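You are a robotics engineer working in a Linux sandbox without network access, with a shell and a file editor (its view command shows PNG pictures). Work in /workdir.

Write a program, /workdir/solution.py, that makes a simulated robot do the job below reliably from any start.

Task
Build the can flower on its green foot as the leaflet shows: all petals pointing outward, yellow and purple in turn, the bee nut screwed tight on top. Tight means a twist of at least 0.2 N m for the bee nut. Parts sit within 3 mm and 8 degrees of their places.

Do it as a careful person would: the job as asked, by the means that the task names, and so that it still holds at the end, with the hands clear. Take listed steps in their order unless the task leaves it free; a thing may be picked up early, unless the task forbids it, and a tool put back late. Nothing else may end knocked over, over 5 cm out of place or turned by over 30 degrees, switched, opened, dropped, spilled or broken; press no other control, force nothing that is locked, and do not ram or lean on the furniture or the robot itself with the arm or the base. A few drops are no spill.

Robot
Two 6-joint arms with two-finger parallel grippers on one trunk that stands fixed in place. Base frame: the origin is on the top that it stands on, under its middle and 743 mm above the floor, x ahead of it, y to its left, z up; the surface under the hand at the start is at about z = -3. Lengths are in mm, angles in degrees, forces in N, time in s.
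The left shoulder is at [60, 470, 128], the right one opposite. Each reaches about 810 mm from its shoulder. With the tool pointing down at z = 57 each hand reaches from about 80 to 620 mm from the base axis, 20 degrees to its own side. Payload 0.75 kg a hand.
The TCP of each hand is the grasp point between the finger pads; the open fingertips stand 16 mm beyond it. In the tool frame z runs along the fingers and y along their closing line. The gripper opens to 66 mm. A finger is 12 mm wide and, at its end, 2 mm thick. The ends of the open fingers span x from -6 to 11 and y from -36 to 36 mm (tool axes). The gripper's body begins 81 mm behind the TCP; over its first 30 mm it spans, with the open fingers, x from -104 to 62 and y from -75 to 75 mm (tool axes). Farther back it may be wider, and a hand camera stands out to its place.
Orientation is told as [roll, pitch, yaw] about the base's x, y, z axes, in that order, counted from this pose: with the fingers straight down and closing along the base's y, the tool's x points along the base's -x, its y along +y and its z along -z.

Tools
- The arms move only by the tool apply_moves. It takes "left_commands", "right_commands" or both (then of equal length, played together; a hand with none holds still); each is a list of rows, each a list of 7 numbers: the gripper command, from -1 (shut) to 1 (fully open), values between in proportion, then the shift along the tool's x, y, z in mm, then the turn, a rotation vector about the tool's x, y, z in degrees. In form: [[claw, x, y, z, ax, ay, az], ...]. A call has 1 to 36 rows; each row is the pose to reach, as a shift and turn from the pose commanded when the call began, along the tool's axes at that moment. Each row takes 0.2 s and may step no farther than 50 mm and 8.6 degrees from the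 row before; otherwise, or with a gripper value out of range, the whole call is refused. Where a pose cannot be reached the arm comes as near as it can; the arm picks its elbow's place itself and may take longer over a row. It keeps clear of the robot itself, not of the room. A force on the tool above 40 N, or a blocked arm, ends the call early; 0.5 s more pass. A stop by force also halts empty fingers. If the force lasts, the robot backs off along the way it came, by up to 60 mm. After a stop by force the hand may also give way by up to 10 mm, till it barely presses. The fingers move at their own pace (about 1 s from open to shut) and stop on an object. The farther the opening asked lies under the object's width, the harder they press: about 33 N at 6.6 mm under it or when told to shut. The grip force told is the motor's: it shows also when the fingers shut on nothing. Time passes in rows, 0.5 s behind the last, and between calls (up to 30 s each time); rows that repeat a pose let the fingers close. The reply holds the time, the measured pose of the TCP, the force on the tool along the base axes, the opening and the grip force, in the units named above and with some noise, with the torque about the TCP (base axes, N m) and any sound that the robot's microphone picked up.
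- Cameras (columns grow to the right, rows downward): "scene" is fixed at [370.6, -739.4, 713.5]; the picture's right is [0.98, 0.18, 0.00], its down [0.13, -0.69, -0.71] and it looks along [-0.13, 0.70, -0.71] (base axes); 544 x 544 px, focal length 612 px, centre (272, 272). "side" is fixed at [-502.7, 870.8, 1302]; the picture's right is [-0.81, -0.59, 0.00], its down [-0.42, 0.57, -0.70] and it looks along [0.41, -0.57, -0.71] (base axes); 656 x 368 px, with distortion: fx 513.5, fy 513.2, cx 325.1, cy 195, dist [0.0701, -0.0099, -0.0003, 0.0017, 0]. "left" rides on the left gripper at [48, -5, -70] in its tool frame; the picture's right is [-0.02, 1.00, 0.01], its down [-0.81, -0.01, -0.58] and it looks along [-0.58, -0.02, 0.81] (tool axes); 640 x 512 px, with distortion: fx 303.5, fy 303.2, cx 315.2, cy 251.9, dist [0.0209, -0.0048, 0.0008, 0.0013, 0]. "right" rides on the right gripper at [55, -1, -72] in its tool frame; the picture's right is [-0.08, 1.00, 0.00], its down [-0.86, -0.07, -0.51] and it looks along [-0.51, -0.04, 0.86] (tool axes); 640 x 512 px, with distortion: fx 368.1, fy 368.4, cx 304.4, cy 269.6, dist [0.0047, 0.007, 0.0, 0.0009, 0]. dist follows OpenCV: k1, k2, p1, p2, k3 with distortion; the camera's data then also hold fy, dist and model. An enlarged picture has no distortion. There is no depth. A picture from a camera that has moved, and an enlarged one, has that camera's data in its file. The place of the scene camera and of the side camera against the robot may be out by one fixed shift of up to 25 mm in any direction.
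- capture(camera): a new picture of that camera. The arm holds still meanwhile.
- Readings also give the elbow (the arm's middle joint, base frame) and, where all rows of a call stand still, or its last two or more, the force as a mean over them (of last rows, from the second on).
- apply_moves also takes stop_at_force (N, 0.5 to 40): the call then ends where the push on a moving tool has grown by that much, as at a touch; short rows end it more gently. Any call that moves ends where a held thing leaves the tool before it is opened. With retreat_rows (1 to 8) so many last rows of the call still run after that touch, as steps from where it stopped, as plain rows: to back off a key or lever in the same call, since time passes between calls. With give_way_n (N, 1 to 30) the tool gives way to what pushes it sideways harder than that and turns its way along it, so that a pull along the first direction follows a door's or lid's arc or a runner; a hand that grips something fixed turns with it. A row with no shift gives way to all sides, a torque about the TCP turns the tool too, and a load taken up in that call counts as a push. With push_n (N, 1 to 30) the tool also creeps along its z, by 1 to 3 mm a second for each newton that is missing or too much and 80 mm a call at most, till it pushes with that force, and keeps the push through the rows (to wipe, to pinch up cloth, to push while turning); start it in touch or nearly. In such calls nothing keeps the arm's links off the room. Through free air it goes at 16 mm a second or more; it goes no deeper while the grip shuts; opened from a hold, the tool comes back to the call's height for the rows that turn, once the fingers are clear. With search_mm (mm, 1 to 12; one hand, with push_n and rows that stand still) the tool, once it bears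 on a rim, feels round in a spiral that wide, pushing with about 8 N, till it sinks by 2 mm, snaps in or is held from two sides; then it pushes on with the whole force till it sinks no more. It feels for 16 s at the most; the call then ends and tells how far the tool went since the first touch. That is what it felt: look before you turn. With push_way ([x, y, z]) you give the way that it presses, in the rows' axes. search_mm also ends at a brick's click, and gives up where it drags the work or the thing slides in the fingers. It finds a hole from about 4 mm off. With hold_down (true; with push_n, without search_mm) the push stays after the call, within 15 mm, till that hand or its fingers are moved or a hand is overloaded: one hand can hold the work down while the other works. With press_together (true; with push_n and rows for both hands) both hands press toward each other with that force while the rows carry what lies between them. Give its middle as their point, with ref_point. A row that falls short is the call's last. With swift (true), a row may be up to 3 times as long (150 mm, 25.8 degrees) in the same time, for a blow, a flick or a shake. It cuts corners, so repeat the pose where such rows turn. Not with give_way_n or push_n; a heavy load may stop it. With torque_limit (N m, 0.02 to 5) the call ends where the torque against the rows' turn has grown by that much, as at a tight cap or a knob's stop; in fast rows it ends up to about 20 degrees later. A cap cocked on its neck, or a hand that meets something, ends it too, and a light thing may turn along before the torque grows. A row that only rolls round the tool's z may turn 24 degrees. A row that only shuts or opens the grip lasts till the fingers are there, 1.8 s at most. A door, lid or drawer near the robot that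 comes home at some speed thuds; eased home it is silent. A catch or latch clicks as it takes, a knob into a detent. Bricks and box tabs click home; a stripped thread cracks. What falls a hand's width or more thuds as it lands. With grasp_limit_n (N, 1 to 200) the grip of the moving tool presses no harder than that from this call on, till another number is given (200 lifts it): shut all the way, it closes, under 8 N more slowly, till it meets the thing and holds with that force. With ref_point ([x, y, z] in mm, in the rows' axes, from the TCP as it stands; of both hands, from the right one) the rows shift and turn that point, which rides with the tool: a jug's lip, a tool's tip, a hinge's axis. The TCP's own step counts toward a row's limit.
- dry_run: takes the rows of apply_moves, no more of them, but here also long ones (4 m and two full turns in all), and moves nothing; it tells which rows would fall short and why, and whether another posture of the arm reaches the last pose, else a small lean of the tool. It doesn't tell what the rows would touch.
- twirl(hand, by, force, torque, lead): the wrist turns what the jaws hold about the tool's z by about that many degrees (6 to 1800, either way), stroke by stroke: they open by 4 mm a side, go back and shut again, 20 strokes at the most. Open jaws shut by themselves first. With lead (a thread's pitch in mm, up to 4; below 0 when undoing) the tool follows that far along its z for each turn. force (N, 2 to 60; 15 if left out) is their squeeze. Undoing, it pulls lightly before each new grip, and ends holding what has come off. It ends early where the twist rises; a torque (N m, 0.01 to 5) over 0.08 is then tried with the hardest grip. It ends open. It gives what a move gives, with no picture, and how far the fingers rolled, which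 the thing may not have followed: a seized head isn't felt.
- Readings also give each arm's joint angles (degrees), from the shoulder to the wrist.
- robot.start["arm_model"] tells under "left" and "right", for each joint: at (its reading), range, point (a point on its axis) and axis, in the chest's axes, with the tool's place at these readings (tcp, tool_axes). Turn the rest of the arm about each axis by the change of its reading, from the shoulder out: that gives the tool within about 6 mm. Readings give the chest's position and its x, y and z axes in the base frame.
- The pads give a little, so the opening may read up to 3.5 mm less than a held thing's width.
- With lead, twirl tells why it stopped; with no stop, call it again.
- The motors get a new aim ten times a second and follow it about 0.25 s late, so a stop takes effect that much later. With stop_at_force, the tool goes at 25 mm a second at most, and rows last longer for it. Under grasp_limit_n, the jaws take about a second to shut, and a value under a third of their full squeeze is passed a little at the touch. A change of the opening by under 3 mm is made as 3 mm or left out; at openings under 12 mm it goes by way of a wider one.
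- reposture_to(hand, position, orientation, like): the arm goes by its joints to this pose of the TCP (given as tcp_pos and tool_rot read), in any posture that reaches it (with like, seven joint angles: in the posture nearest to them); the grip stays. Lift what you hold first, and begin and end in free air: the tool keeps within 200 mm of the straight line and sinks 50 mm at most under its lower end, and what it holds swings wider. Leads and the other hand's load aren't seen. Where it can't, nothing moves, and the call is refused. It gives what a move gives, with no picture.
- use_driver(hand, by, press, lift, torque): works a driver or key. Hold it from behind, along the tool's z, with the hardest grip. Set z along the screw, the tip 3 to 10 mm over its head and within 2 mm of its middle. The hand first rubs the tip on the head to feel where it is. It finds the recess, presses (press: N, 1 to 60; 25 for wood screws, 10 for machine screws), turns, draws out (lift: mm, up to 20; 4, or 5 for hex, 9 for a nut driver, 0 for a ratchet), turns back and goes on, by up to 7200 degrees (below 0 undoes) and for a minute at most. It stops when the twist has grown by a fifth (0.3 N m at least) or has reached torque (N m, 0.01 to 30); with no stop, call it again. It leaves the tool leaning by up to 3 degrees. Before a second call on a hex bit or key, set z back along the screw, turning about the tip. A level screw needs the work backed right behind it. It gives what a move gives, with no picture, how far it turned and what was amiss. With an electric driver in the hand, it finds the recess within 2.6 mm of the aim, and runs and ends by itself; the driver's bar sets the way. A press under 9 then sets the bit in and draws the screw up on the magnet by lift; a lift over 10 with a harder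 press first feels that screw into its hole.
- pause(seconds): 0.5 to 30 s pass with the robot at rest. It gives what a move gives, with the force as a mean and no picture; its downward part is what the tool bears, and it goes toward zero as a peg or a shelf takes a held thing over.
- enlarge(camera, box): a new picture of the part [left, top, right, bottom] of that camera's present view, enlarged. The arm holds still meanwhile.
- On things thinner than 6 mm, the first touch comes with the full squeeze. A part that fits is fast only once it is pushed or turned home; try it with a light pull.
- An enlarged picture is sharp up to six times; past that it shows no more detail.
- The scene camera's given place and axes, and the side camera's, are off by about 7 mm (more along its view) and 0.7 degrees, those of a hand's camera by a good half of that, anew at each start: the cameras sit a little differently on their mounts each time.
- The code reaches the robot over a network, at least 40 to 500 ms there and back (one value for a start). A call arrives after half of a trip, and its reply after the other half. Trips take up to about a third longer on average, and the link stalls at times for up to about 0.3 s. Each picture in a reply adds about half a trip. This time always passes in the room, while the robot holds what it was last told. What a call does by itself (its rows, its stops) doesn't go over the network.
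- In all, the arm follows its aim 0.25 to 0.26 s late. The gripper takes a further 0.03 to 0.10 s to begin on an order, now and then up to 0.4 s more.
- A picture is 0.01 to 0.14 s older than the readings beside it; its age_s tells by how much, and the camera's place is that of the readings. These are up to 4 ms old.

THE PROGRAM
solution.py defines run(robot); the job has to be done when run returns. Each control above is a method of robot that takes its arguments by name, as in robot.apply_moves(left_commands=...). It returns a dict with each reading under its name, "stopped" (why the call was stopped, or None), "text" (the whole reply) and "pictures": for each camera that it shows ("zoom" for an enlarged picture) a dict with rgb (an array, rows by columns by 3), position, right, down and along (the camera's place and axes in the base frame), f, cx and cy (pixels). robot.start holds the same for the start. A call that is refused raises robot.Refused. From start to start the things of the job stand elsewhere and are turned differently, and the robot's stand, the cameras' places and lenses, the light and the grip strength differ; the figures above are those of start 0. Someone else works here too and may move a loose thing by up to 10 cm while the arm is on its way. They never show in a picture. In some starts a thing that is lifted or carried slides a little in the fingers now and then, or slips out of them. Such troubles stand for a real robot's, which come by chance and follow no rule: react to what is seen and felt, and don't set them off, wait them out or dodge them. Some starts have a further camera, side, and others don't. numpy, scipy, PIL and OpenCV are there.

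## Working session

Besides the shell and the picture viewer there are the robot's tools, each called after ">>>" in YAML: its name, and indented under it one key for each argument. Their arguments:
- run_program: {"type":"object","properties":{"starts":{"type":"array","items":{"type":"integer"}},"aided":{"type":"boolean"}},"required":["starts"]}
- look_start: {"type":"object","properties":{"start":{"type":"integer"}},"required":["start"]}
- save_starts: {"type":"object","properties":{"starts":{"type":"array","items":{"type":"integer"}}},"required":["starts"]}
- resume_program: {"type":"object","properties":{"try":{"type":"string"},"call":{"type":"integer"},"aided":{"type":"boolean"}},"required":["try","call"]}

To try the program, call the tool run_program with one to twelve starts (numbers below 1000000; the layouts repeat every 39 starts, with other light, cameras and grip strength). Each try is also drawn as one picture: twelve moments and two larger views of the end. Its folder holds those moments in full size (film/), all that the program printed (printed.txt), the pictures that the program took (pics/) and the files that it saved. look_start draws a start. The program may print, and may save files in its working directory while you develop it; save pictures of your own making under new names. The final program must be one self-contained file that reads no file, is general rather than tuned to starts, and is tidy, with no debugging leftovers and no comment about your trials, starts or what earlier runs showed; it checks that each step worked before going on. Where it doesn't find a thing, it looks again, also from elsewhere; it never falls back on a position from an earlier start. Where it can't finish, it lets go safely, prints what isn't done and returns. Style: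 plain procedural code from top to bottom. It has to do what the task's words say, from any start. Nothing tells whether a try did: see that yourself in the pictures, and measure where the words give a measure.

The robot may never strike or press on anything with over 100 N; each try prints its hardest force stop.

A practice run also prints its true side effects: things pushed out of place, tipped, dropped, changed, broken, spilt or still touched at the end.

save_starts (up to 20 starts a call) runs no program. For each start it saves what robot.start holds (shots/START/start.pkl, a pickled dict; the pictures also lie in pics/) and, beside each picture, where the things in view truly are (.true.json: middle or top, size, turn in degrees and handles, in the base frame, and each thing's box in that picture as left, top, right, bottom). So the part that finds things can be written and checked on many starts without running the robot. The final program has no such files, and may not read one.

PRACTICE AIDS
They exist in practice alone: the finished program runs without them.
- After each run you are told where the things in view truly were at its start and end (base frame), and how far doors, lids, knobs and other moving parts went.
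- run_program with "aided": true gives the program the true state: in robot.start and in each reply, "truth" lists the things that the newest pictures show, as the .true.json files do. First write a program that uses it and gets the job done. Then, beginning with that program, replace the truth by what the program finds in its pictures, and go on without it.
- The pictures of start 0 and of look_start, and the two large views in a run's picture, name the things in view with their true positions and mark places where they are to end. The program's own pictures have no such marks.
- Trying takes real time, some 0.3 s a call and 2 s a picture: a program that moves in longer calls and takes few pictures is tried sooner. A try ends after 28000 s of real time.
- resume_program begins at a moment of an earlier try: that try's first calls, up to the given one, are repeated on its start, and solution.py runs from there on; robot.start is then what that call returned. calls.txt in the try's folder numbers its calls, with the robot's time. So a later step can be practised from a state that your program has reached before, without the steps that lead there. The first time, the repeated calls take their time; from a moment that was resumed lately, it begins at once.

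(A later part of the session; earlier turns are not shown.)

>>> run_program:
  starts: [1000,1001,1002,1003,1004,1005,1006,1007,1008,1009,1010,1011]

```text
start 1000: the program ran to its end; ended at 1529 s after 1092 calls; force stops 2, the hardest at 42 N; side effects: none; picture: runs/054_start1000/film.png
truly, at the start (base frame, mm): flower foot middle [334.0, -116.0, 67.0], turned 159.0 degrees; long stem bead middle [297.0, 138.0, 7.0], turned -35.0 degrees; pair of leaves middle [430.0, -30.0, 2.0], turned 31.0 degrees; long stem bead middle [342.0, 151.0, 7.0], turned 177.0 degrees; large slotted disc middle [319.0, -11.0, 7.0], turned -98.0 degrees; spacer bead middle [386.0, 53.0, 3.0], turned -47.0 degrees; small slotted disc middle [147.0, 15.0, 7.0], turned -50.0 degrees; domed bead middle [493.0, -327.0, 2.0], turned 141.0 degrees; large petal middle [100.0, -209.0, -2.0], turned -123.0 degrees; large petal middle [329.0, -265.0, 15.0], turned -85.0 degrees; large petal middle [485.0, -249.0, 7.0], turned 107.0 degrees; large petal middle [121.0, -98.0, -2.0], turned -177.0 degrees; large petal middle [444.0, -161.0, -2.0], turned 23.0 degrees; small petal middle [407.0, 331.0, 6.0], turned -154.0 degrees; small petal middle [466.0, 117.0, 6.0], turned -115.0 degrees; small petal middle [342.0, 307.0, 6.0], turned 153.0 degrees
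truly, at the end (base frame, mm): flower foot middle [333.0, -110.0, 67.0], turned 16.0 degrees; long stem bead middle [333.0, -111.0, 23.0], turned 170.0 degrees; pair of leaves middle [333.0, -111.0, 39.0], turned -143.0 degrees; long stem bead middle [333.0, -110.0, 55.0], turned -55.0 degrees; large slotted disc middle [333.0, -111.0, 75.0], turned 161.0 degrees; spacer bead middle [333.0, -111.0, 92.0], turned 168.0 degrees; small slotted disc middle [333.0, -111.0, 109.0], turned -114.0 degrees; domed bead middle [333.0, -110.0, 125.0], turned 15.0 degrees; large petal middle [376.0, -72.0, 78.0], turned 41.0 degrees; large petal middle [388.0, -129.0, 78.0], turned -19.0 degrees; large petal middle [278.0, -92.0, 78.0], turned 161.0 degrees; large petal middle [289.0, -149.0, 78.0], turned -139.0 degrees; large petal middle [344.0, -168.0, 78.0], turned -79.0 degrees; large petal middle [322.0, -54.0, 78.0], turned 101.0 degrees; small petal middle [289.0, -115.0, 110.0], turned -174.0 degrees; small petal middle [359.0, -147.0, 110.0], turned -55.0 degrees
Setback: the large petal is not held well.
Setback: the large petal has slipped out of the fingers.
Setback: the large disc did not go in.
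Setback: the large petal did not go in.
Setback: the large petal is not where it was.
Setback: the small petal did not go in.
Setback: the small petal did not go in.
Setback: the small petal did not go in.
Setback: stopped in row 2 (right hand): the force on the tool passed its limit at 42 N (the readings are from after the stop); the commanded pose is now the measured one.
Setback: stopped in row 2 (right hand): the force on the tool passed its limit at 40 N (the readings are from after the stop); the commanded pose is now the measured one.
Setback: the flower has been moved.
The flower is built; the wrist read 0.5 N m at the nut.

start 1001: the program ran to its end; ended at 1174 s after 926 calls; force stops 0; side effects: none; picture: runs/054_start1001/film.png
truly, at the start (base frame, mm): flower foot middle [314.0, 30.0, 72.0], turned 47.0 degrees; long stem bead middle [450.0, 173.0, 9.0], turned -168.0 degrees; pair of leaves middle [450.0, 35.0, 4.0], turned -88.0 degrees; long stem bead middle [402.0, 88.0, 9.0], turned -142.0 degrees; large slotted disc middle [359.0, -102.0, 9.0], turned 20.0 degrees; spacer bead middle [118.0, -8.0, 5.0], turned 40.0 degrees; small slotted disc middle [266.0, 174.0, 9.0], turned -66.0 degrees; domed bead middle [295.0, -278.0, 4.0], turned 87.0 degrees; large petal middle [147.0, -254.0, 0.0], turned -169.0 degrees; large petal middle [172.0, -49.0, 0.0], turned 106.0 degrees; large petal middle [252.0, -182.0, 0.0], turned 77.0 degrees; large petal middle [536.0, -333.0, 0.0], turned -40.0 degrees; large petal middle [120.0, -156.0, 0.0], turned -109.0 degrees; large petal middle [446.0, -253.0, 7.0], turned 174.0 degrees; small petal middle [267.0, 335.0, 8.0], turned -153.0 degrees; small petal middle [378.0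, 193.0, 8.0], turned 90.0 degrees
truly, at the end (base frame, mm): flower foot middle [315.0, 31.0, 72.0], turned 34.0 degrees; long stem bead middle [315.0, 31.0, 59.0], turned 177.0 degrees; pair of leaves middle [315.0, 30.0, 42.0], turned 166.0 degrees; long stem bead middle [315.0, 30.0, 26.0], turned -104.0 degrees; large slotted disc middle [315.0, 31.0, 80.0], turned 164.0 degrees; spacer bead middle [315.0, 31.0, 98.0], turned 44.0 degrees; small slotted disc middle [315.0, 31.0, 115.0], turned 73.0 degrees; domed bead middle [315.0, 31.0, 131.0], turned -86.0 degrees; large petal middle [358.0, 73.0, 83.0], turned 44.0 degrees; large petal middle [373.0, 15.0, 83.0], turned -15.0 degrees; large petal middle [257.0, 47.0, 83.0], turned 165.0 degrees; large petal middle [299.0, 89.0, 83.0], turned 106.0 degrees; large petal middle [328.0, -28.0, 83.0], turned -78.0 degrees; large petal middle [272.0, -11.0, 83.0], turned -135.0 degrees; small petal middle [301.0, -13.0, 116.0], turned -107.0 degrees; small petal middle [270.0, 20.0, 116.0], turned -167.0 degrees
Setback: the large petal did not go in.
Setback: the flower has been moved.
The flower is built; the wrist read 0.4 N m at the nut.

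start 1002: the program ran to its end; ended at 1497 s after 1008 calls; force stops 0; side effects: none; picture: runs/054_start1002/film.png
truly, at the start (base frame, mm): flower foot middle [335.0, -16.0, 69.0], turned -154.0 degrees; long stem bead middle [207.0, 118.0, 8.0], turned 179.0 degrees; pair of leaves middle [422.0, 6.0, 3.0], turned 100.0 degrees; long stem bead middle [79.0, -184.0, 8.0], turned 55.0 degrees; large slotted disc middle [88.0, -110.0, 8.0], turned -149.0 degrees; spacer bead middle [459.0, -172.0, 4.0], turned 44.0 degrees; small slotted disc middle [421.0, 189.0, 8.0], turned 93.0 degrees; domed bead middle [334.0, 143.0, 3.0], turned -38.0 degrees; large petal middle [331.0, -334.0, -1.0], turned -69.0 degrees; large petal middle [429.0, -284.0, -1.0], turned -174.0 degrees; large petal middle [186.0, 17.0, -1.0], turned -147.0 degrees; large petal middle [299.0, -132.0, 11.0], turned 116.0 degrees; large petal middle [208.0, -127.0, -1.0], turned -120.0 degrees; large petal middle [344.0, -101.0, 7.0], turned 15.0 degrees; small petal middle [338.0, 209.0, 7.0], turned 95.0 degrees; small petal middle [155.0, 257.0, 7.0], turned 162.0 degrees
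truly, at the end (base frame, mm): flower foot middle [333.0, -14.0, 69.0], turned 165.0 degrees; long stem bead middle [334.0, -13.0, 24.0], turned -136.0 degrees; pair of leaves middle [333.0, -14.0, 40.0], turned -43.0 degrees; long stem bead middle [334.0, -14.0, 56.0], turned -135.0 degrees; large slotted disc middle [333.0, -14.0, 77.0], turned -43.0 degrees; spacer bead middle [334.0, -14.0, 94.0], turned 1.0 degrees; small slotted disc middle [334.0, -14.0, 110.0], turned 168.0 degrees; domed bead middle [334.0, -14.0, 126.0], turned -20.0 degrees; large petal middle [376.0, -54.0, 80.0], turned -45.0 degrees; large petal middle [320.0, -70.0, 80.0], turned -104.0 degrees; large petal middle [347.0, 43.0, 80.0], turned 77.0 degrees; large petal middle [389.0, 3.0, 80.0], turned 18.0 degrees; large petal middle [278.0, -31.0, 80.0], turned -163.0 degrees; large petal middle [291.0, 26.0, 80.0], turned 137.0 degrees; small petal middle [290.0, -5.0, 111.0], turned 168.0 degrees; small petal middle [347.0, -56.0, 111.0], turned -72.0 degrees
Setback: the leaves is not where it was.
Setback: the large petal did not go in.
Setback: the flower has been moved.
The flower is built; the wrist read 0.4 N m at the nut.

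start 1003: the program ran to its end; ended at 2832 s after 1556 calls; force stops 0; side effects: none; picture: runs/054_start1003/film.png
truly, at the start (base frame, mm): flower foot middle [340.0, 56.0, 68.0], turned -96.0 degrees; long stem bead middle [432.0, 51.0, 4.0], turned 111.0 degrees; pair of leaves middle [381.0, -76.0, -1.0], turned -80.0 degrees; long stem bead middle [307.0, 149.0, 4.0], turned -136.0 degrees; large slotted disc middle [188.0, -117.0, 4.0], turned 24.0 degrees; spacer bead middle [248.0, 369.0, 0.0], turned -162.0 degrees; small slotted disc middle [454.0, 167.0, 4.0], turned 118.0 degrees; domed bead middle [306.0, -48.0, -1.0], turned 91.0 degrees; large petal middle [441.0, -35.0, -5.0], turned -98.0 degrees; large petal middle [315.0, -112.0, -5.0], turned -132.0 degrees; large petal middle [390.0, -317.0, -5.0], turned -78.0 degrees; large petal middle [572.0, -223.0, -5.0], turned -84.0 degrees; large petal middle [309.0, -229.0, 3.0], turned 151.0 degrees; large petal middle [475.0, -257.0, 3.0], turned -9.0 degrees; small petal middle [165.0, 267.0, 4.0], turned 172.0 degrees; small petal middle [240.0, 55.0, 4.0], turned 44.0 degrees
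truly, at the end (base frame, mm): flower foot middle [340.0, 56.0, 68.0], turned -96.0 degrees; long stem bead middle [340.0, 55.0, 22.0], turned -45.0 degrees; pair of leaves middle [340.0, 56.0, 38.0], turned -149.0 degrees; long stem bead middle [340.0, 55.0, 55.0], turned -79.0 degrees; large slotted disc middle [340.0, 55.0, 76.0], turned 35.0 degrees; spacer bead middle [248.0, 369.0, 0.0], turned -162.0 degrees; small slotted disc middle [151.0, 13.0, 4.0], turned 151.0 degrees; domed bead middle [306.0, -48.0, -1.0], turned 91.0 degrees; large petal middle [290.0, 21.0, 79.0], turned -145.0 degrees; large petal middle [390.0, 90.0, 79.0], turned 35.0 degrees; large petal middle [335.0, 116.0, 79.0], turned 95.0 degrees; large petal middle [345.0, -5.0, 79.0], turned -85.0 degrees; large petal middle [395.0, 30.0, 79.0], turned -24.0 degrees; large petal middle [275.0, 42.0, 8.0], turned -100.0 degrees; small petal middle [165.0, 267.0, 4.0], turned 172.0 degrees; small petal middle [107.0, -64.0, -4.0], turned 30.0 degrees
not go in.
Setback: the large petal did not go in.
Setback: the large petal did not go in.
Setback: the large petal has slid in the fingers.
Setback: the large petal has slid in the fingers.
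Setback: the large petal cannot be handed over there.
Setback: the large petal cannot be handed over there.
Setback: the large petal cannot be handed over there.
Setback: stopped in row 27 (right hand): the held thing left the tool; the commanded pose is now the measured one.
Setback: the large petal has slipped out of the fingers.
Setback: the large petal is not where it was.
Setback: the arm does not settle.
Setback: the flower is not seen.
Setback: the flower is not seen.
Setback: there is no way to get a large petal to its place.
Setback: there is no way to get a large petal to its place.
Setback: there is no way to get a large petal to its place.
Setback: there is no way to get a large petal to its place.
Setback: there is no way to get a large petal to its place.
Setback: there is no way to get a large petal to its place.
Setback: the large petal is not where it was.
Setback: the flower is not seen.
Setback: there is no way to get a large petal to its place.
Setback: there is no way to get a large petal to its place.
Setback: there is no way to get a large petal to its place.
Setback: there is no way to get a large petal to its place.
Setback: there is no way to get a large petal to its place.
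Setback: there is no way to get a large petal to its place.
Setback: the large petal is not where it was.
Setback: the flower is not seen.
Setback: there is no way to get a large petal to its place.
Setback: there is no way to get a large petal to its place.
Setback: there is no way to get a large petal to its place.
Setback: there is no way to get a large petal to its place.
Setback: the large petal is not where it was.
Setback: the flower is not seen.
Setback: there is no way to get a large petal to its place.
Setback: there is no way to get a large petal to its place.
Setback: there is no way to get a large petal to its place.
Setback: there is no way to get a large petal to its place.
Setback: there is no way to get a large petal to its place.
Setback: there is no way to get a large petal to its place.
Setback: there is no way to get a large petal to its place.
Setback: there is no way to get a large petal to its place.
Not done: large petal, spacer, small disc, small petal, small petal, small petal, small petal, small petal, small petal, dome, bee, tightening the nut.

start 1004: the program ran to its end; ended at 1438 s after 1013 calls; force stops 0; side effects: none; picture: runs/054_start1004/film.png
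truly, at the start (base frame, mm): flower foot middle [378.0, 0.0, 68.0], turned 170.0 degrees; long stem bead middle [422.0, 68.0, 7.0], turned 114.0 degrees; pair of leaves middle [477.0, -63.0, 2.0], turned -93.0 degrees; long stem bead middle [265.0, 21.0, 7.0], turned -67.0 degrees; large slotted disc middle [341.0, 101.0, 7.0], turned -3.0 degrees; spacer bead middle [246.0, -14.0, 3.0], turned 162.0 degrees; small slotted disc middle [277.0, -154.0, 7.0], turned -157.0 degrees; domed bead middle [519.0, -314.0, 2.0], turned 78.0 degrees; large petal middle [159.0, -139.0, -1.0], turned -92.0 degrees; large petal middle [377.0, -321.0, 15.0], turned -95.0 degrees; large petal middle [199.0, -398.0, -1.0], turned -121.0 degrees; large petal middle [109.0, -255.0, -1.0], turned 140.0 degrees; large petal middle [358.0, -123.0, -1.0], turned -161.0 degrees; large petal middle [451.0, -199.0, -1.0], turned 95.0 degrees; small petal middle [149.0, -36.0, 7.0], turned 64.0 degrees; small petal middle [188.0, 241.0, 7.0], turned -7.0 degrees
truly, at the end (base frame, mm): flower foot middle [348.0, -40.0, 68.0], turned 142.0 degrees; long stem bead middle [348.0, -40.0, 55.0], turned 76.0 degrees; pair of leaves middle [348.0, -39.0, 40.0], turned 144.0 degrees; long stem bead middle [348.0, -40.0, 24.0], turned -104.0 degrees; large slotted disc middle [348.0, -40.0, 76.0], turned -158.0 degrees; spacer bead middle [349.0, -40.0, 93.0], turned 128.0 degrees; small slotted disc middle [348.0, -40.0, 109.0], turned 110.0 degrees; domed bead middle [348.0, -40.0, 125.0], turned 38.0 degrees; large petal middle [401.0, -18.0, 79.0], turned 22.0 degrees; large petal middle [355.0, 17.0, 79.0], turned 83.0 degrees; large petal middle [340.0, -97.0, 79.0], turned -98.0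 degrees; large petal middle [394.0, -75.0, 79.0], turned -37.0 degrees; large petal middle [302.0, -5.0, 79.0], turned 143.0 degrees; large petal middle [295.0, -62.0, 79.0], turned -157.0 degrees; small petal middle [392.0, -48.0, 110.0], turned -10.0 degrees; small petal middle [364.0, -81.0, 110.0], turned -70.0 degrees
Setback: the small disc is not where it was.
Setback: the small petal did not go in.
Setback: the small petal did not go in.
Setback: the flower has been moved.
The flower is built; the wrist read 0.42 N m at the nut.

start 1005: the program ran to its end; ended at 1562 s after 1044 calls; force stops 1, the hardest at 49 N; side effects: none; picture: runs/054_start1005/film.png
truly, at the start (base frame, mm): flower foot middle [308.0, -5.0, 69.0], turned -85.0 degrees; long stem bead middle [457.0, 59.0, 8.0], turned -37.0 degrees; pair of leaves middle [461.0, -131.0, 3.0], turned -140.0 degrees; long stem bead middle [371.0, -88.0, 8.0], turned 154.0 degrees; large slotted disc middle [339.0, -174.0, 8.0], turned -115.0 degrees; spacer bead middle [175.0, -40.0, 4.0], turned -155.0 degrees; small slotted disc middle [189.0, 66.0, 8.0], turned 21.0 degrees; domed bead middle [383.0, -7.0, 3.0], turned 164.0 degrees; large petal middle [99.0, -120.0, 0.0], turned -170.0 degrees; large petal middle [279.0, -321.0, 0.0], turned -34.0 degrees; large petal middle [56.0, -237.0, 0.0], turned -168.0 degrees; large petal middle [240.0, -140.0, 0.0], turned 85.0 degrees; large petal middle [378.0, -332.0, 0.0], turned 70.0 degrees; large petal middle [556.0, -383.0, 0.0], turned -79.0 degrees; small petal middle [281.0, 288.0, 8.0], turned -38.0 degrees; small petal middle [188.0, 181.0, 8.0], turned -136.0 degrees
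truly, at the end (base frame, mm): flower foot middle [304.0, -1.0, 69.0], turned -154.0 degrees; long stem bead middle [303.0, -1.0, 56.0], turned -125.0 degrees; pair of leaves middle [303.0, -1.0, 40.0], turned 111.0 degrees; long stem bead middle [303.0, -1.0, 25.0], turned 122.0 degrees; large slotted disc middle [303.0, -1.0, 77.0], turned -70.0 degrees; spacer bead middle [303.0, -1.0, 93.0], turned 148.0 degrees; small slotted disc middle [303.0, -1.0, 110.0], turned 80.0 degrees; domed bead middle [304.0, -1.0, 126.0], turned 98.0 degrees; large petal middle [324.0, -55.0, 79.0], turned -69.0 degrees; large petal middle [266.0, -45.0, 79.0], turned -131.0 degrees; large petal middle [247.0, 9.0, 79.0], turned 170.0 degrees; large petal middle [360.0, -11.0, 79.0], turned -10.0 degrees; large petal middle [341.0, 43.0, 79.0], turned 50.0 degrees; large petal middle [283.0, 53.0, 79.0], turned 111.0 degrees; small petal middle [296.0, -45.0, 111.0], turned -99.0 degrees; small petal middle [311.0, 42.0, 111.0], turned 80.0 degrees
Setback: the bead did not go in.
Setback: the bead did not go in.
Setback: the small petal is not where it was.
Setback: stopped in row 4 (right hand): the held thing left the tool; the commanded pose is now the measured one.
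Setback: the small disc has slipped out of the fingers.
Setback: stopped in row 2 (right hand): the force on the tool passed its limit at 49 N (the readings are from after the stop); the commanded pose is now the measured one.
The flower is built; the wrist read 0.41 N m at the nut.

start 1006: the program ran to its end; ended at 3587 s after 1518 calls; force stops 0; side effects: none; picture: runs/054_start1006/film.png
truly, at the start (base frame, mm): flower foot middle [342.0, 34.0, 72.0], turned 97.0 degrees; long stem bead middle [130.0, 18.0, 10.0], turned -23.0 degrees; pair of leaves middle [452.0, 17.0, 6.0], turned -85.0 degrees; long stem bead middle [232.0, 50.0, 10.0], turned 149.0 degrees; large slotted disc middle [343.0, -154.0, 10.0], turned 87.0 degrees; spacer bead middle [320.0, -43.0, 7.0], turned 141.0 degrees; small slotted disc middle [132.0, 113.0, 10.0], turned -180.0 degrees; domed bead middle [128.0, -42.0, 6.0], turned 109.0 degrees; large petal middle [253.0, -32.0, 2.0], turned 68.0 degrees; large petal middle [452.0, -108.0, 2.0], turned 100.0 degrees; large petal middle [335.0, -315.0, 19.0], turned -80.0 degrees; large petal middle [437.0, -313.0, 2.0], turned -160.0 degrees; large petal middle [123.0, -194.0, 2.0], turned 171.0 degrees; large petal middle [571.0, -262.0, 2.0], turned 50.0 degrees; small petal middle [244.0, 106.0, 10.0], turned 153.0 degrees; small petal middle [406.0, 158.0, 10.0], turned -60.0 degrees
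truly, at the end (base frame, mm): flower foot middle [343.0, 34.0, 72.0], turned 97.0 degrees; long stem bead middle [343.0, 33.0, 59.0], turned 11.0 degrees; pair of leaves middle [343.0, 33.0, 43.0], turned -151.0 degrees; long stem bead middle [342.0, 33.0, 27.0], turned 156.0 degrees; large slotted disc middle [343.0, 33.0, 79.0], turned -94.0 degrees; spacer bead middle [343.0, 33.0, 96.0], turned 172.0 degrees; small slotted disc middle [343.0, 34.0, 113.0], turned -7.0 degrees; domed bead middle [128.0, -42.0, 6.0], turned 109.0 degrees; large petal middle [391.0, 1.0, 82.0], turned -34.0 degrees; large petal middle [295.0, 67.0, 82.0], turned 145.0 degrees; large petal middle [346.0, 92.0, 82.0], turned 88.0 degrees; large petal middle [338.0, -25.0, 82.0], turned -94.0 degrees; large petal middle [290.0, 8.0, 82.0], turned -153.0 degrees; large petal middle [395.0, 59.0, 82.0], turned 26.0 degrees; small petal middle [313.0, 95.0, 11.0], turned 154.0 degrees; small petal middle [369.0, 70.0, 114.0], turned 54.0 degrees
Setback: the bead did not go in.
Setback: the bead did not go in.
Setback: the small petal did not go in.
Setback: the small petal is not where it was.
Setback: there is no way to get a small petal to its place.
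Setback: the small petal is not where it was.
Setback: there is no way to get a small petal to its place.
Setback: there is no way to get a small petal to its place.
Setback: there is no way to get a small petal to its place.
Setback: there is no way to get a small petal to its place.
Setback: the small petal is not where it was.
Setback: there is no way to get a small petal to its place.
Setback: there is no way to get a small petal to its place.
Setback: there is no way to get a small petal to its place.
Setback: there is no way to get a small petal to its place.
Setback: the small petal is not where it was.
Setback: there is no way to get a small petal to its place.
Setback: there is no way to get a small petal to its place.
Setback: there is no way to get a small petal to its place.
Setback: there is no way to get a small petal to its place.
Setback: the small petal is not where it was.
Setback: there is no way to get a small petal to its place.
Setback: there is no way to get a small petal to its place.
Setback: there is no way to get a small petal to its place.
Setback: there is no way to get a small petal to its place.
Setback: the small petal is not where it was.
Setback: there is no way to get a small petal to its place.
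Setback: there is no way to get a small petal to its place.
Setback: there is no way to get a small petal to its place.
Setback: there is no way to get a small petal to its place.
Setback: the small petal is not where it was.
Setback: there is no way to get a small petal to its place.
Setback: there is no way to get a small petal to its place.
Setback: the small petal is not held well.
Setback: the way is out of reach.
Not done: small petal, dome, bee, tightening the nut.

start 1007: the program ran to its end; ended at 1201 s after 932 calls; force stops 0; side effects: none; picture: runs/054_start1007/film.png
truly, at the start (base frame, mm): flower foot middle [97.0, 103.0, 69.0], turned -177.0 degrees; long stem bead middle [14.0, -87.0, 6.0], turned -61.0 degrees; pair of leaves middle [426.0, 103.0, 1.0], turned -93.0 degrees; long stem bead middle [179.0, 122.0, 6.0], turned -147.0 degrees; large slotted disc middle [328.0, -95.0, 6.0], turned 110.0 degrees; spacer bead middle [177.0, -80.0, 2.0], turned 28.0 degrees; small slotted disc middle [260.0, 148.0, 6.0], turned -110.0 degrees; domed bead middle [299.0, 33.0, 1.0], turned 178.0 degrees; large petal middle [347.0, -18.0, -3.0], turned -7.0 degrees; large petal middle [98.0, -187.0, -3.0], turned 61.0 degrees; large petal middle [419.0, -138.0, -3.0], turned -1.0 degrees; large petal middle [524.0, -335.0, -3.0], turned -7.0 degrees; large petal middle [138.0, -299.0, -3.0], turned -151.0 degrees; large petal middle [220.0, 36.0, -3.0], turned 74.0 degrees; small petal middle [393.0, 184.0, 6.0], turned -41.0 degrees; small petal middle [81.0, 224.0, 6.0], turned 116.0 degrees
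truly, at the end (base frame, mm): flower foot middle [98.0, 104.0, 69.0], turned 177.0 degrees; long stem bead middle [98.0, 104.0, 56.0], turned 15.0 degrees; pair of leaves middle [98.0, 104.0, 40.0], turned 175.0 degrees; long stem bead middle [98.0, 104.0, 23.0], turned 9.0 degrees; large slotted disc middle [98.0, 105.0, 77.0], turned -5.0 degrees; spacer bead middle [98.0, 104.0, 94.0], turned 16.0 degrees; small slotted disc middle [98.0, 104.0, 111.0], turned -153.0 degrees; domed bead middle [98.0, 104.0, 128.0], turned 177.0 degrees; large petal middle [39.0, 109.0, 80.0], turned 176.0 degrees; large petal middle [64.0, 56.0, 80.0], turned -124.0 degrees; large petal middle [123.0, 51.0, 80.0], turned -67.0 degrees; large petal middle [72.0, 158.0, 80.0], turned 116.0 degrees; large petal middle [132.0, 154.0, 80.0], turned 55.0 degrees; large petal middle [157.0, 100.0, 80.0], turned -4.0 degrees; small petal middle [95.0, 59.0, 112.0], turned -95.0 degrees; small petal middle [60.0, 129.0, 112.0], turned 148.0 degrees
Setback: the bead did not go in.
The flower is built; the wrist read 0.45 N m at the nut.

start 1008: the program ran to its end; ended at 1445 s after 918 calls; force stops 0; side effects: none; picture: runs/054_start1008/film.png
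truly, at the start (base frame, mm): flower foot middle [304.0, -20.0, 68.0], turned -90.0 degrees; long stem bead middle [470.0, -23.0, 7.0], turned -23.0 degrees; pair of leaves middle [410.0, -29.0, 2.0], turned 113.0 degrees; long stem bead middle [391.0, 72.0, 7.0], turned -120.0 degrees; large slotted disc middle [136.0, 242.0, 7.0], turned 92.0 degrees; spacer bead middle [215.0, 83.0, 3.0], turned 173.0 degrees; small slotted disc middle [373.0, -172.0, 7.0], turned 40.0 degrees; domed bead middle [424.0, 131.0, 2.0], turned 83.0 degrees; large petal middle [215.0, -181.0, -1.0], turned 79.0 degrees; large petal middle [506.0, -323.0, -1.0], turned -144.0 degrees; large petal middle [130.0, -161.0, -1.0], turned 94.0 degrees; large petal middle [324.0, -396.0, -1.0], turned -96.0 degrees; large petal middle [161.0, -64.0, -1.0], turned 100.0 degrees; large petal middle [180.0, -350.0, -1.0], turned -120.0 degrees; small petal middle [285.0, 149.0, 7.0], turned 12.0 degrees; small petal middle [137.0, 106.0, 7.0], turned -123.0 degrees
truly, at the end (base frame, mm): flower foot middle [303.0, -20.0, 68.0], turned -93.0 degrees; long stem bead middle [303.0, -20.0, 55.0], turned 50.0 degrees; pair of leaves middle [303.0, -20.0, 39.0], turned -4.0 degrees; long stem bead middle [303.0, -19.0, 24.0], turned -158.0 degrees; large slotted disc middle [302.0, -20.0, 76.0], turned 114.0 degrees; spacer bead middle [303.0, -20.0, 92.0], turned 54.0 degrees; small slotted disc middle [303.0, -20.0, 109.0], turned 85.0 degrees; domed bead middle [303.0, -20.0, 125.0], turned 86.0 degrees; large petal middle [245.0, -13.0, 78.0], turned 173.0 degrees; large petal middle [279.0, 33.0, 78.0], turned 114.0 degrees; large petal middle [337.0, 27.0, 78.0], turned 53.0 degrees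; large petal middle [268.0, -67.0, 79.0], turned -126.0 degrees; large petal middle [326.0, -73.0, 79.0], turned -66.0 degrees; large petal middle [360.0, -26.0, 78.0], turned -6.0 degrees; small petal middle [298.0, -64.0, 110.0], turned -95.0 degrees; small petal middle [307.0, 24.0, 110.0], turned 85.0 degrees
Setback: the bead did not go in.
Setback: the large petal did not go in.
Setback: the bee is not where it was.
The flower is built; the wrist read 0.46 N m at the nut.

start 1009: the program ran to its end; ended at 1240 s after 981 calls; force stops 0; side effects: none; picture: runs/054_start1009/film.png
truly, at the start (base frame, mm): flower foot middle [245.0, -44.0, 72.0], turned 28.0 degrees; long stem bead middle [386.0, 313.0, 9.0], turned -170.0 degrees; pair of leaves middle [376.0, -135.0, 5.0], turned -82.0 degrees; long stem bead middle [416.0, 142.0, 9.0], turned 98.0 degrees; large slotted disc middle [453.0, -168.0, 9.0], turned -125.0 degrees; spacer bead middle [247.0, -125.0, 5.0], turned -57.0 degrees; small slotted disc middle [357.0, 90.0, 9.0], turned -107.0 degrees; domed bead middle [269.0, 111.0, 5.0], turned 147.0 degrees; large petal middle [231.0, -415.0, 1.0], turned -37.0 degrees; large petal middle [89.0, -171.0, 1.0], turned -142.0 degrees; large petal middle [456.0, -319.0, 1.0], turned 4.0 degrees; large petal middle [423.0, -2.0, 1.0], turned -172.0 degrees; large petal middle [116.0, -87.0, 1.0], turned -31.0 degrees; large petal middle [581.0, -337.0, 1.0], turned 58.0 degrees; small petal middle [192.0, 90.0, 9.0], turned 3.0 degrees; small petal middle [340.0, -8.0, 9.0], turned -88.0 degrees
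truly, at the end (base frame, mm): flower foot middle [237.0, -41.0, 72.0], turned -7.0 degrees; long stem bead middle [237.0, -41.0, 59.0], turned 128.0 degrees; pair of leaves middle [237.0, -41.0, 43.0], turned 144.0 degrees; long stem bead middle [237.0, -41.0, 27.0], turned -60.0 degrees; large slotted disc middle [237.0, -41.0, 81.0], turned 139.0 degrees; spacer bead middle [237.0, -41.0, 98.0], turned -69.0 degrees; small slotted disc middle [237.0, -41.0, 115.0], turned -72.0 degrees; domed bead middle [237.0, -41.0, 132.0], turned 132.0 degrees; large petal middle [181.0, -61.0, 84.0], turned -161.0 degrees; large petal middle [294.0, -22.0, 84.0], turned 19.0 degrees; large petal middle [283.0, -81.0, 84.0], turned -41.0 degrees; large petal middle [226.0, -101.0, 84.0], turned -100.0 degrees; large petal middle [249.0, 17.0, 84.0], turned 79.0 degrees; large petal middle [192.0, -3.0, 84.0], turned 139.0 degrees; small petal middle [193.0, -31.0, 116.0], turned 168.0 degrees; small petal middle [206.0, -75.0, 116.0], turned -132.0 degrees
Setback: the spacer did not go in.
Setback: the small petal did not go in.
Setback: the flower has been moved.
Setback: the flower has been moved.
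The flower is built; the wrist read 0.45 N m at the nut.

start 1010: the program ran to its end; ended at 1196 s after 913 calls; force stops 1, the hardest at 48 N; side effects: none; picture: runs/054_start1010/film.png
truly, at the start (base frame, mm): flower foot middle [337.0, 33.0, 65.0], turned -68.0 degrees; long stem bead middle [347.0, 189.0, 1.0], turned -160.0 degrees; pair of leaves middle [509.0, 26.0, -3.0], turned 90.0 degrees; long stem bead middle [181.0, -67.0, 1.0], turned 75.0 degrees; large slotted disc middle [442.0, 145.0, 1.0], turned -105.0 degrees; spacer bead middle [522.0, 181.0, -3.0], turned 51.0 degrees; small slotted disc middle [393.0, -107.0, 1.0], turned -91.0 degrees; domed bead middle [231.0, 76.0, -3.0], turned 116.0 degrees; large petal middle [274.0, -145.0, -7.0], turned 66.0 degrees; large petal middle [487.0, -129.0, -7.0], turned -82.0 degrees; large petal middle [170.0, -159.0, -7.0], turned 56.0 degrees; large petal middle [438.0, -289.0, 10.0], turned -86.0 degrees; large petal middle [155.0, 70.0, -7.0], turned 142.0 degrees; large petal middle [480.0, -286.0, 10.0], turned -86.0 degrees; small petal middle [264.0, 185.0, 1.0], turned -10.0 degrees; small petal middle [365.0, 355.0, 1.0], turned -159.0 degrees
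truly, at the end (base frame, mm): flower foot middle [342.0, 34.0, 65.0], turned -140.0 degrees; long stem bead middle [342.0, 34.0, 19.0], turned 88.0 degrees; pair of leaves middle [343.0, 34.0, 36.0], turned -72.0 degrees; long stem bead middle [343.0, 34.0, 52.0], turned -13.0 degrees; large slotted disc middle [343.0, 34.0, 74.0], turned 167.0 degrees; spacer bead middle [343.0, 34.0, 91.0], turned -23.0 degrees; small slotted disc middle [343.0, 34.0, 109.0], turned -106.0 degrees; domed bead middle [343.0, 34.0, 125.0], turned 115.0 degrees; large petal middle [384.0, 79.0, 77.0], turned 47.0 degrees; large petal middle [302.0, -10.0, 77.0], turned -133.0 degrees; large petal middle [283.0, 48.0, 77.0], turned 167.0 degrees; large petal middle [402.0, 20.0, 77.0], turned -13.0 degrees; large petal middle [362.0, -24.0, 77.0], turned -72.0 degrees; small petal middle [355.0, 79.0, 110.0], turned 74.0 degrees; small petal middle [330.0, -10.0, 110.0], turned -106.0 degrees; small petal middle [298.0, 23.0, 110.0], turned -166.0 degrees
Setback: the small petal is not held well.
Setback: the small petal has slipped out of the fingers.
Setback: stopped in row 2 (left hand): the force on the tool passed its limit at 48 N (the readings are from after the stop); the commanded pose is now the measured one.
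The flower is built; the wrist read 0.46 N m at the nut.

start 1011: the program ran to its end; ended at 1225 s after 1073 calls; force stops 1, the hardest at 40 N; side effects: none; picture: runs/054_start1011/film.png
truly, at the start (base frame, mm): flower foot middle [311.0, -9.0, 71.0], turned -88.0 degrees; long stem bead middle [153.0, -139.0, 10.0], turned 107.0 degrees; pair of leaves middle [455.0, 3.0, 5.0], turned 80.0 degrees; long stem bead middle [340.0, -209.0, 10.0], turned -177.0 degrees; large slotted disc middle [164.0, 119.0, 10.0], turned -177.0 degrees; spacer bead middle [91.0, -111.0, 6.0], turned 164.0 degrees; small slotted disc middle [125.0, -41.0, 10.0], turned -103.0 degrees; domed bead middle [328.0, -163.0, 5.0], turned 119.0 degrees; large petal middle [397.0, -170.0, 1.0], turned -108.0 degrees; large petal middle [386.0, -328.0, 1.0], turned 166.0 degrees; large petal middle [173.0, -339.0, 1.0], turned -97.0 degrees; large petal middle [261.0, -115.0, 1.0], turned -94.0 degrees; large petal middle [296.0, -279.0, 18.0], turned -94.0 degrees; large petal middle [479.0, -400.0, 1.0], turned -73.0 degrees; small petal middle [495.0, 203.0, 9.0], turned -84.0 degrees; small petal middle [410.0, 85.0, 9.0], turned 9.0 degrees
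truly, at the end (base frame, mm): flower foot middle [298.0, 2.0, 71.0], turned -15.0 degrees; long stem bead middle [298.0, 1.0, 58.0], turned -154.0 degrees; pair of leaves middle [298.0, 1.0, 42.0], turned 105.0 degrees; long stem bead middle [298.0, 1.0, 26.0], turned -96.0 degrees; large slotted disc middle [299.0, 1.0, 79.0], turned -15.0 degrees; spacer bead middle [298.0, 1.0, 96.0], turned -87.0 degrees; small slotted disc middle [299.0, 1.0, 112.0], turned 74.0 degrees; domed bead middle [298.0, 1.0, 128.0], turned 138.0 degrees; large petal middle [354.0, -14.0, 81.0], turned -15.0 degrees; large petal middle [340.0, 42.0, 81.0], turned 45.0 degrees; large petal middle [257.0, -39.0, 81.0], turned -135.0 degrees; large petal middle [313.0, -55.0, 81.0], turned -75.0 degrees; large petal middle [284.0, 57.0, 81.0], turned 105.0 degrees; large petal middle [242.0, 17.0, 81.0], turned 165.0 degrees; small petal middle [341.0, 12.0, 113.0], turned 14.0 degrees; small petal middle [268.0, 34.0, 113.0], turned 133.0 degrees
Setback: the spacer did not go in.
Setback: the bee is not where it was.
Setback: stopped in row 5 (right hand): the force on the tool passed its limit at 40 N (the readings are from after the stop); the commanded pose is now the measured one.
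Setback: the nut is not seen.
The flower is built; the wrist read 0.48 N m at the nut.
```

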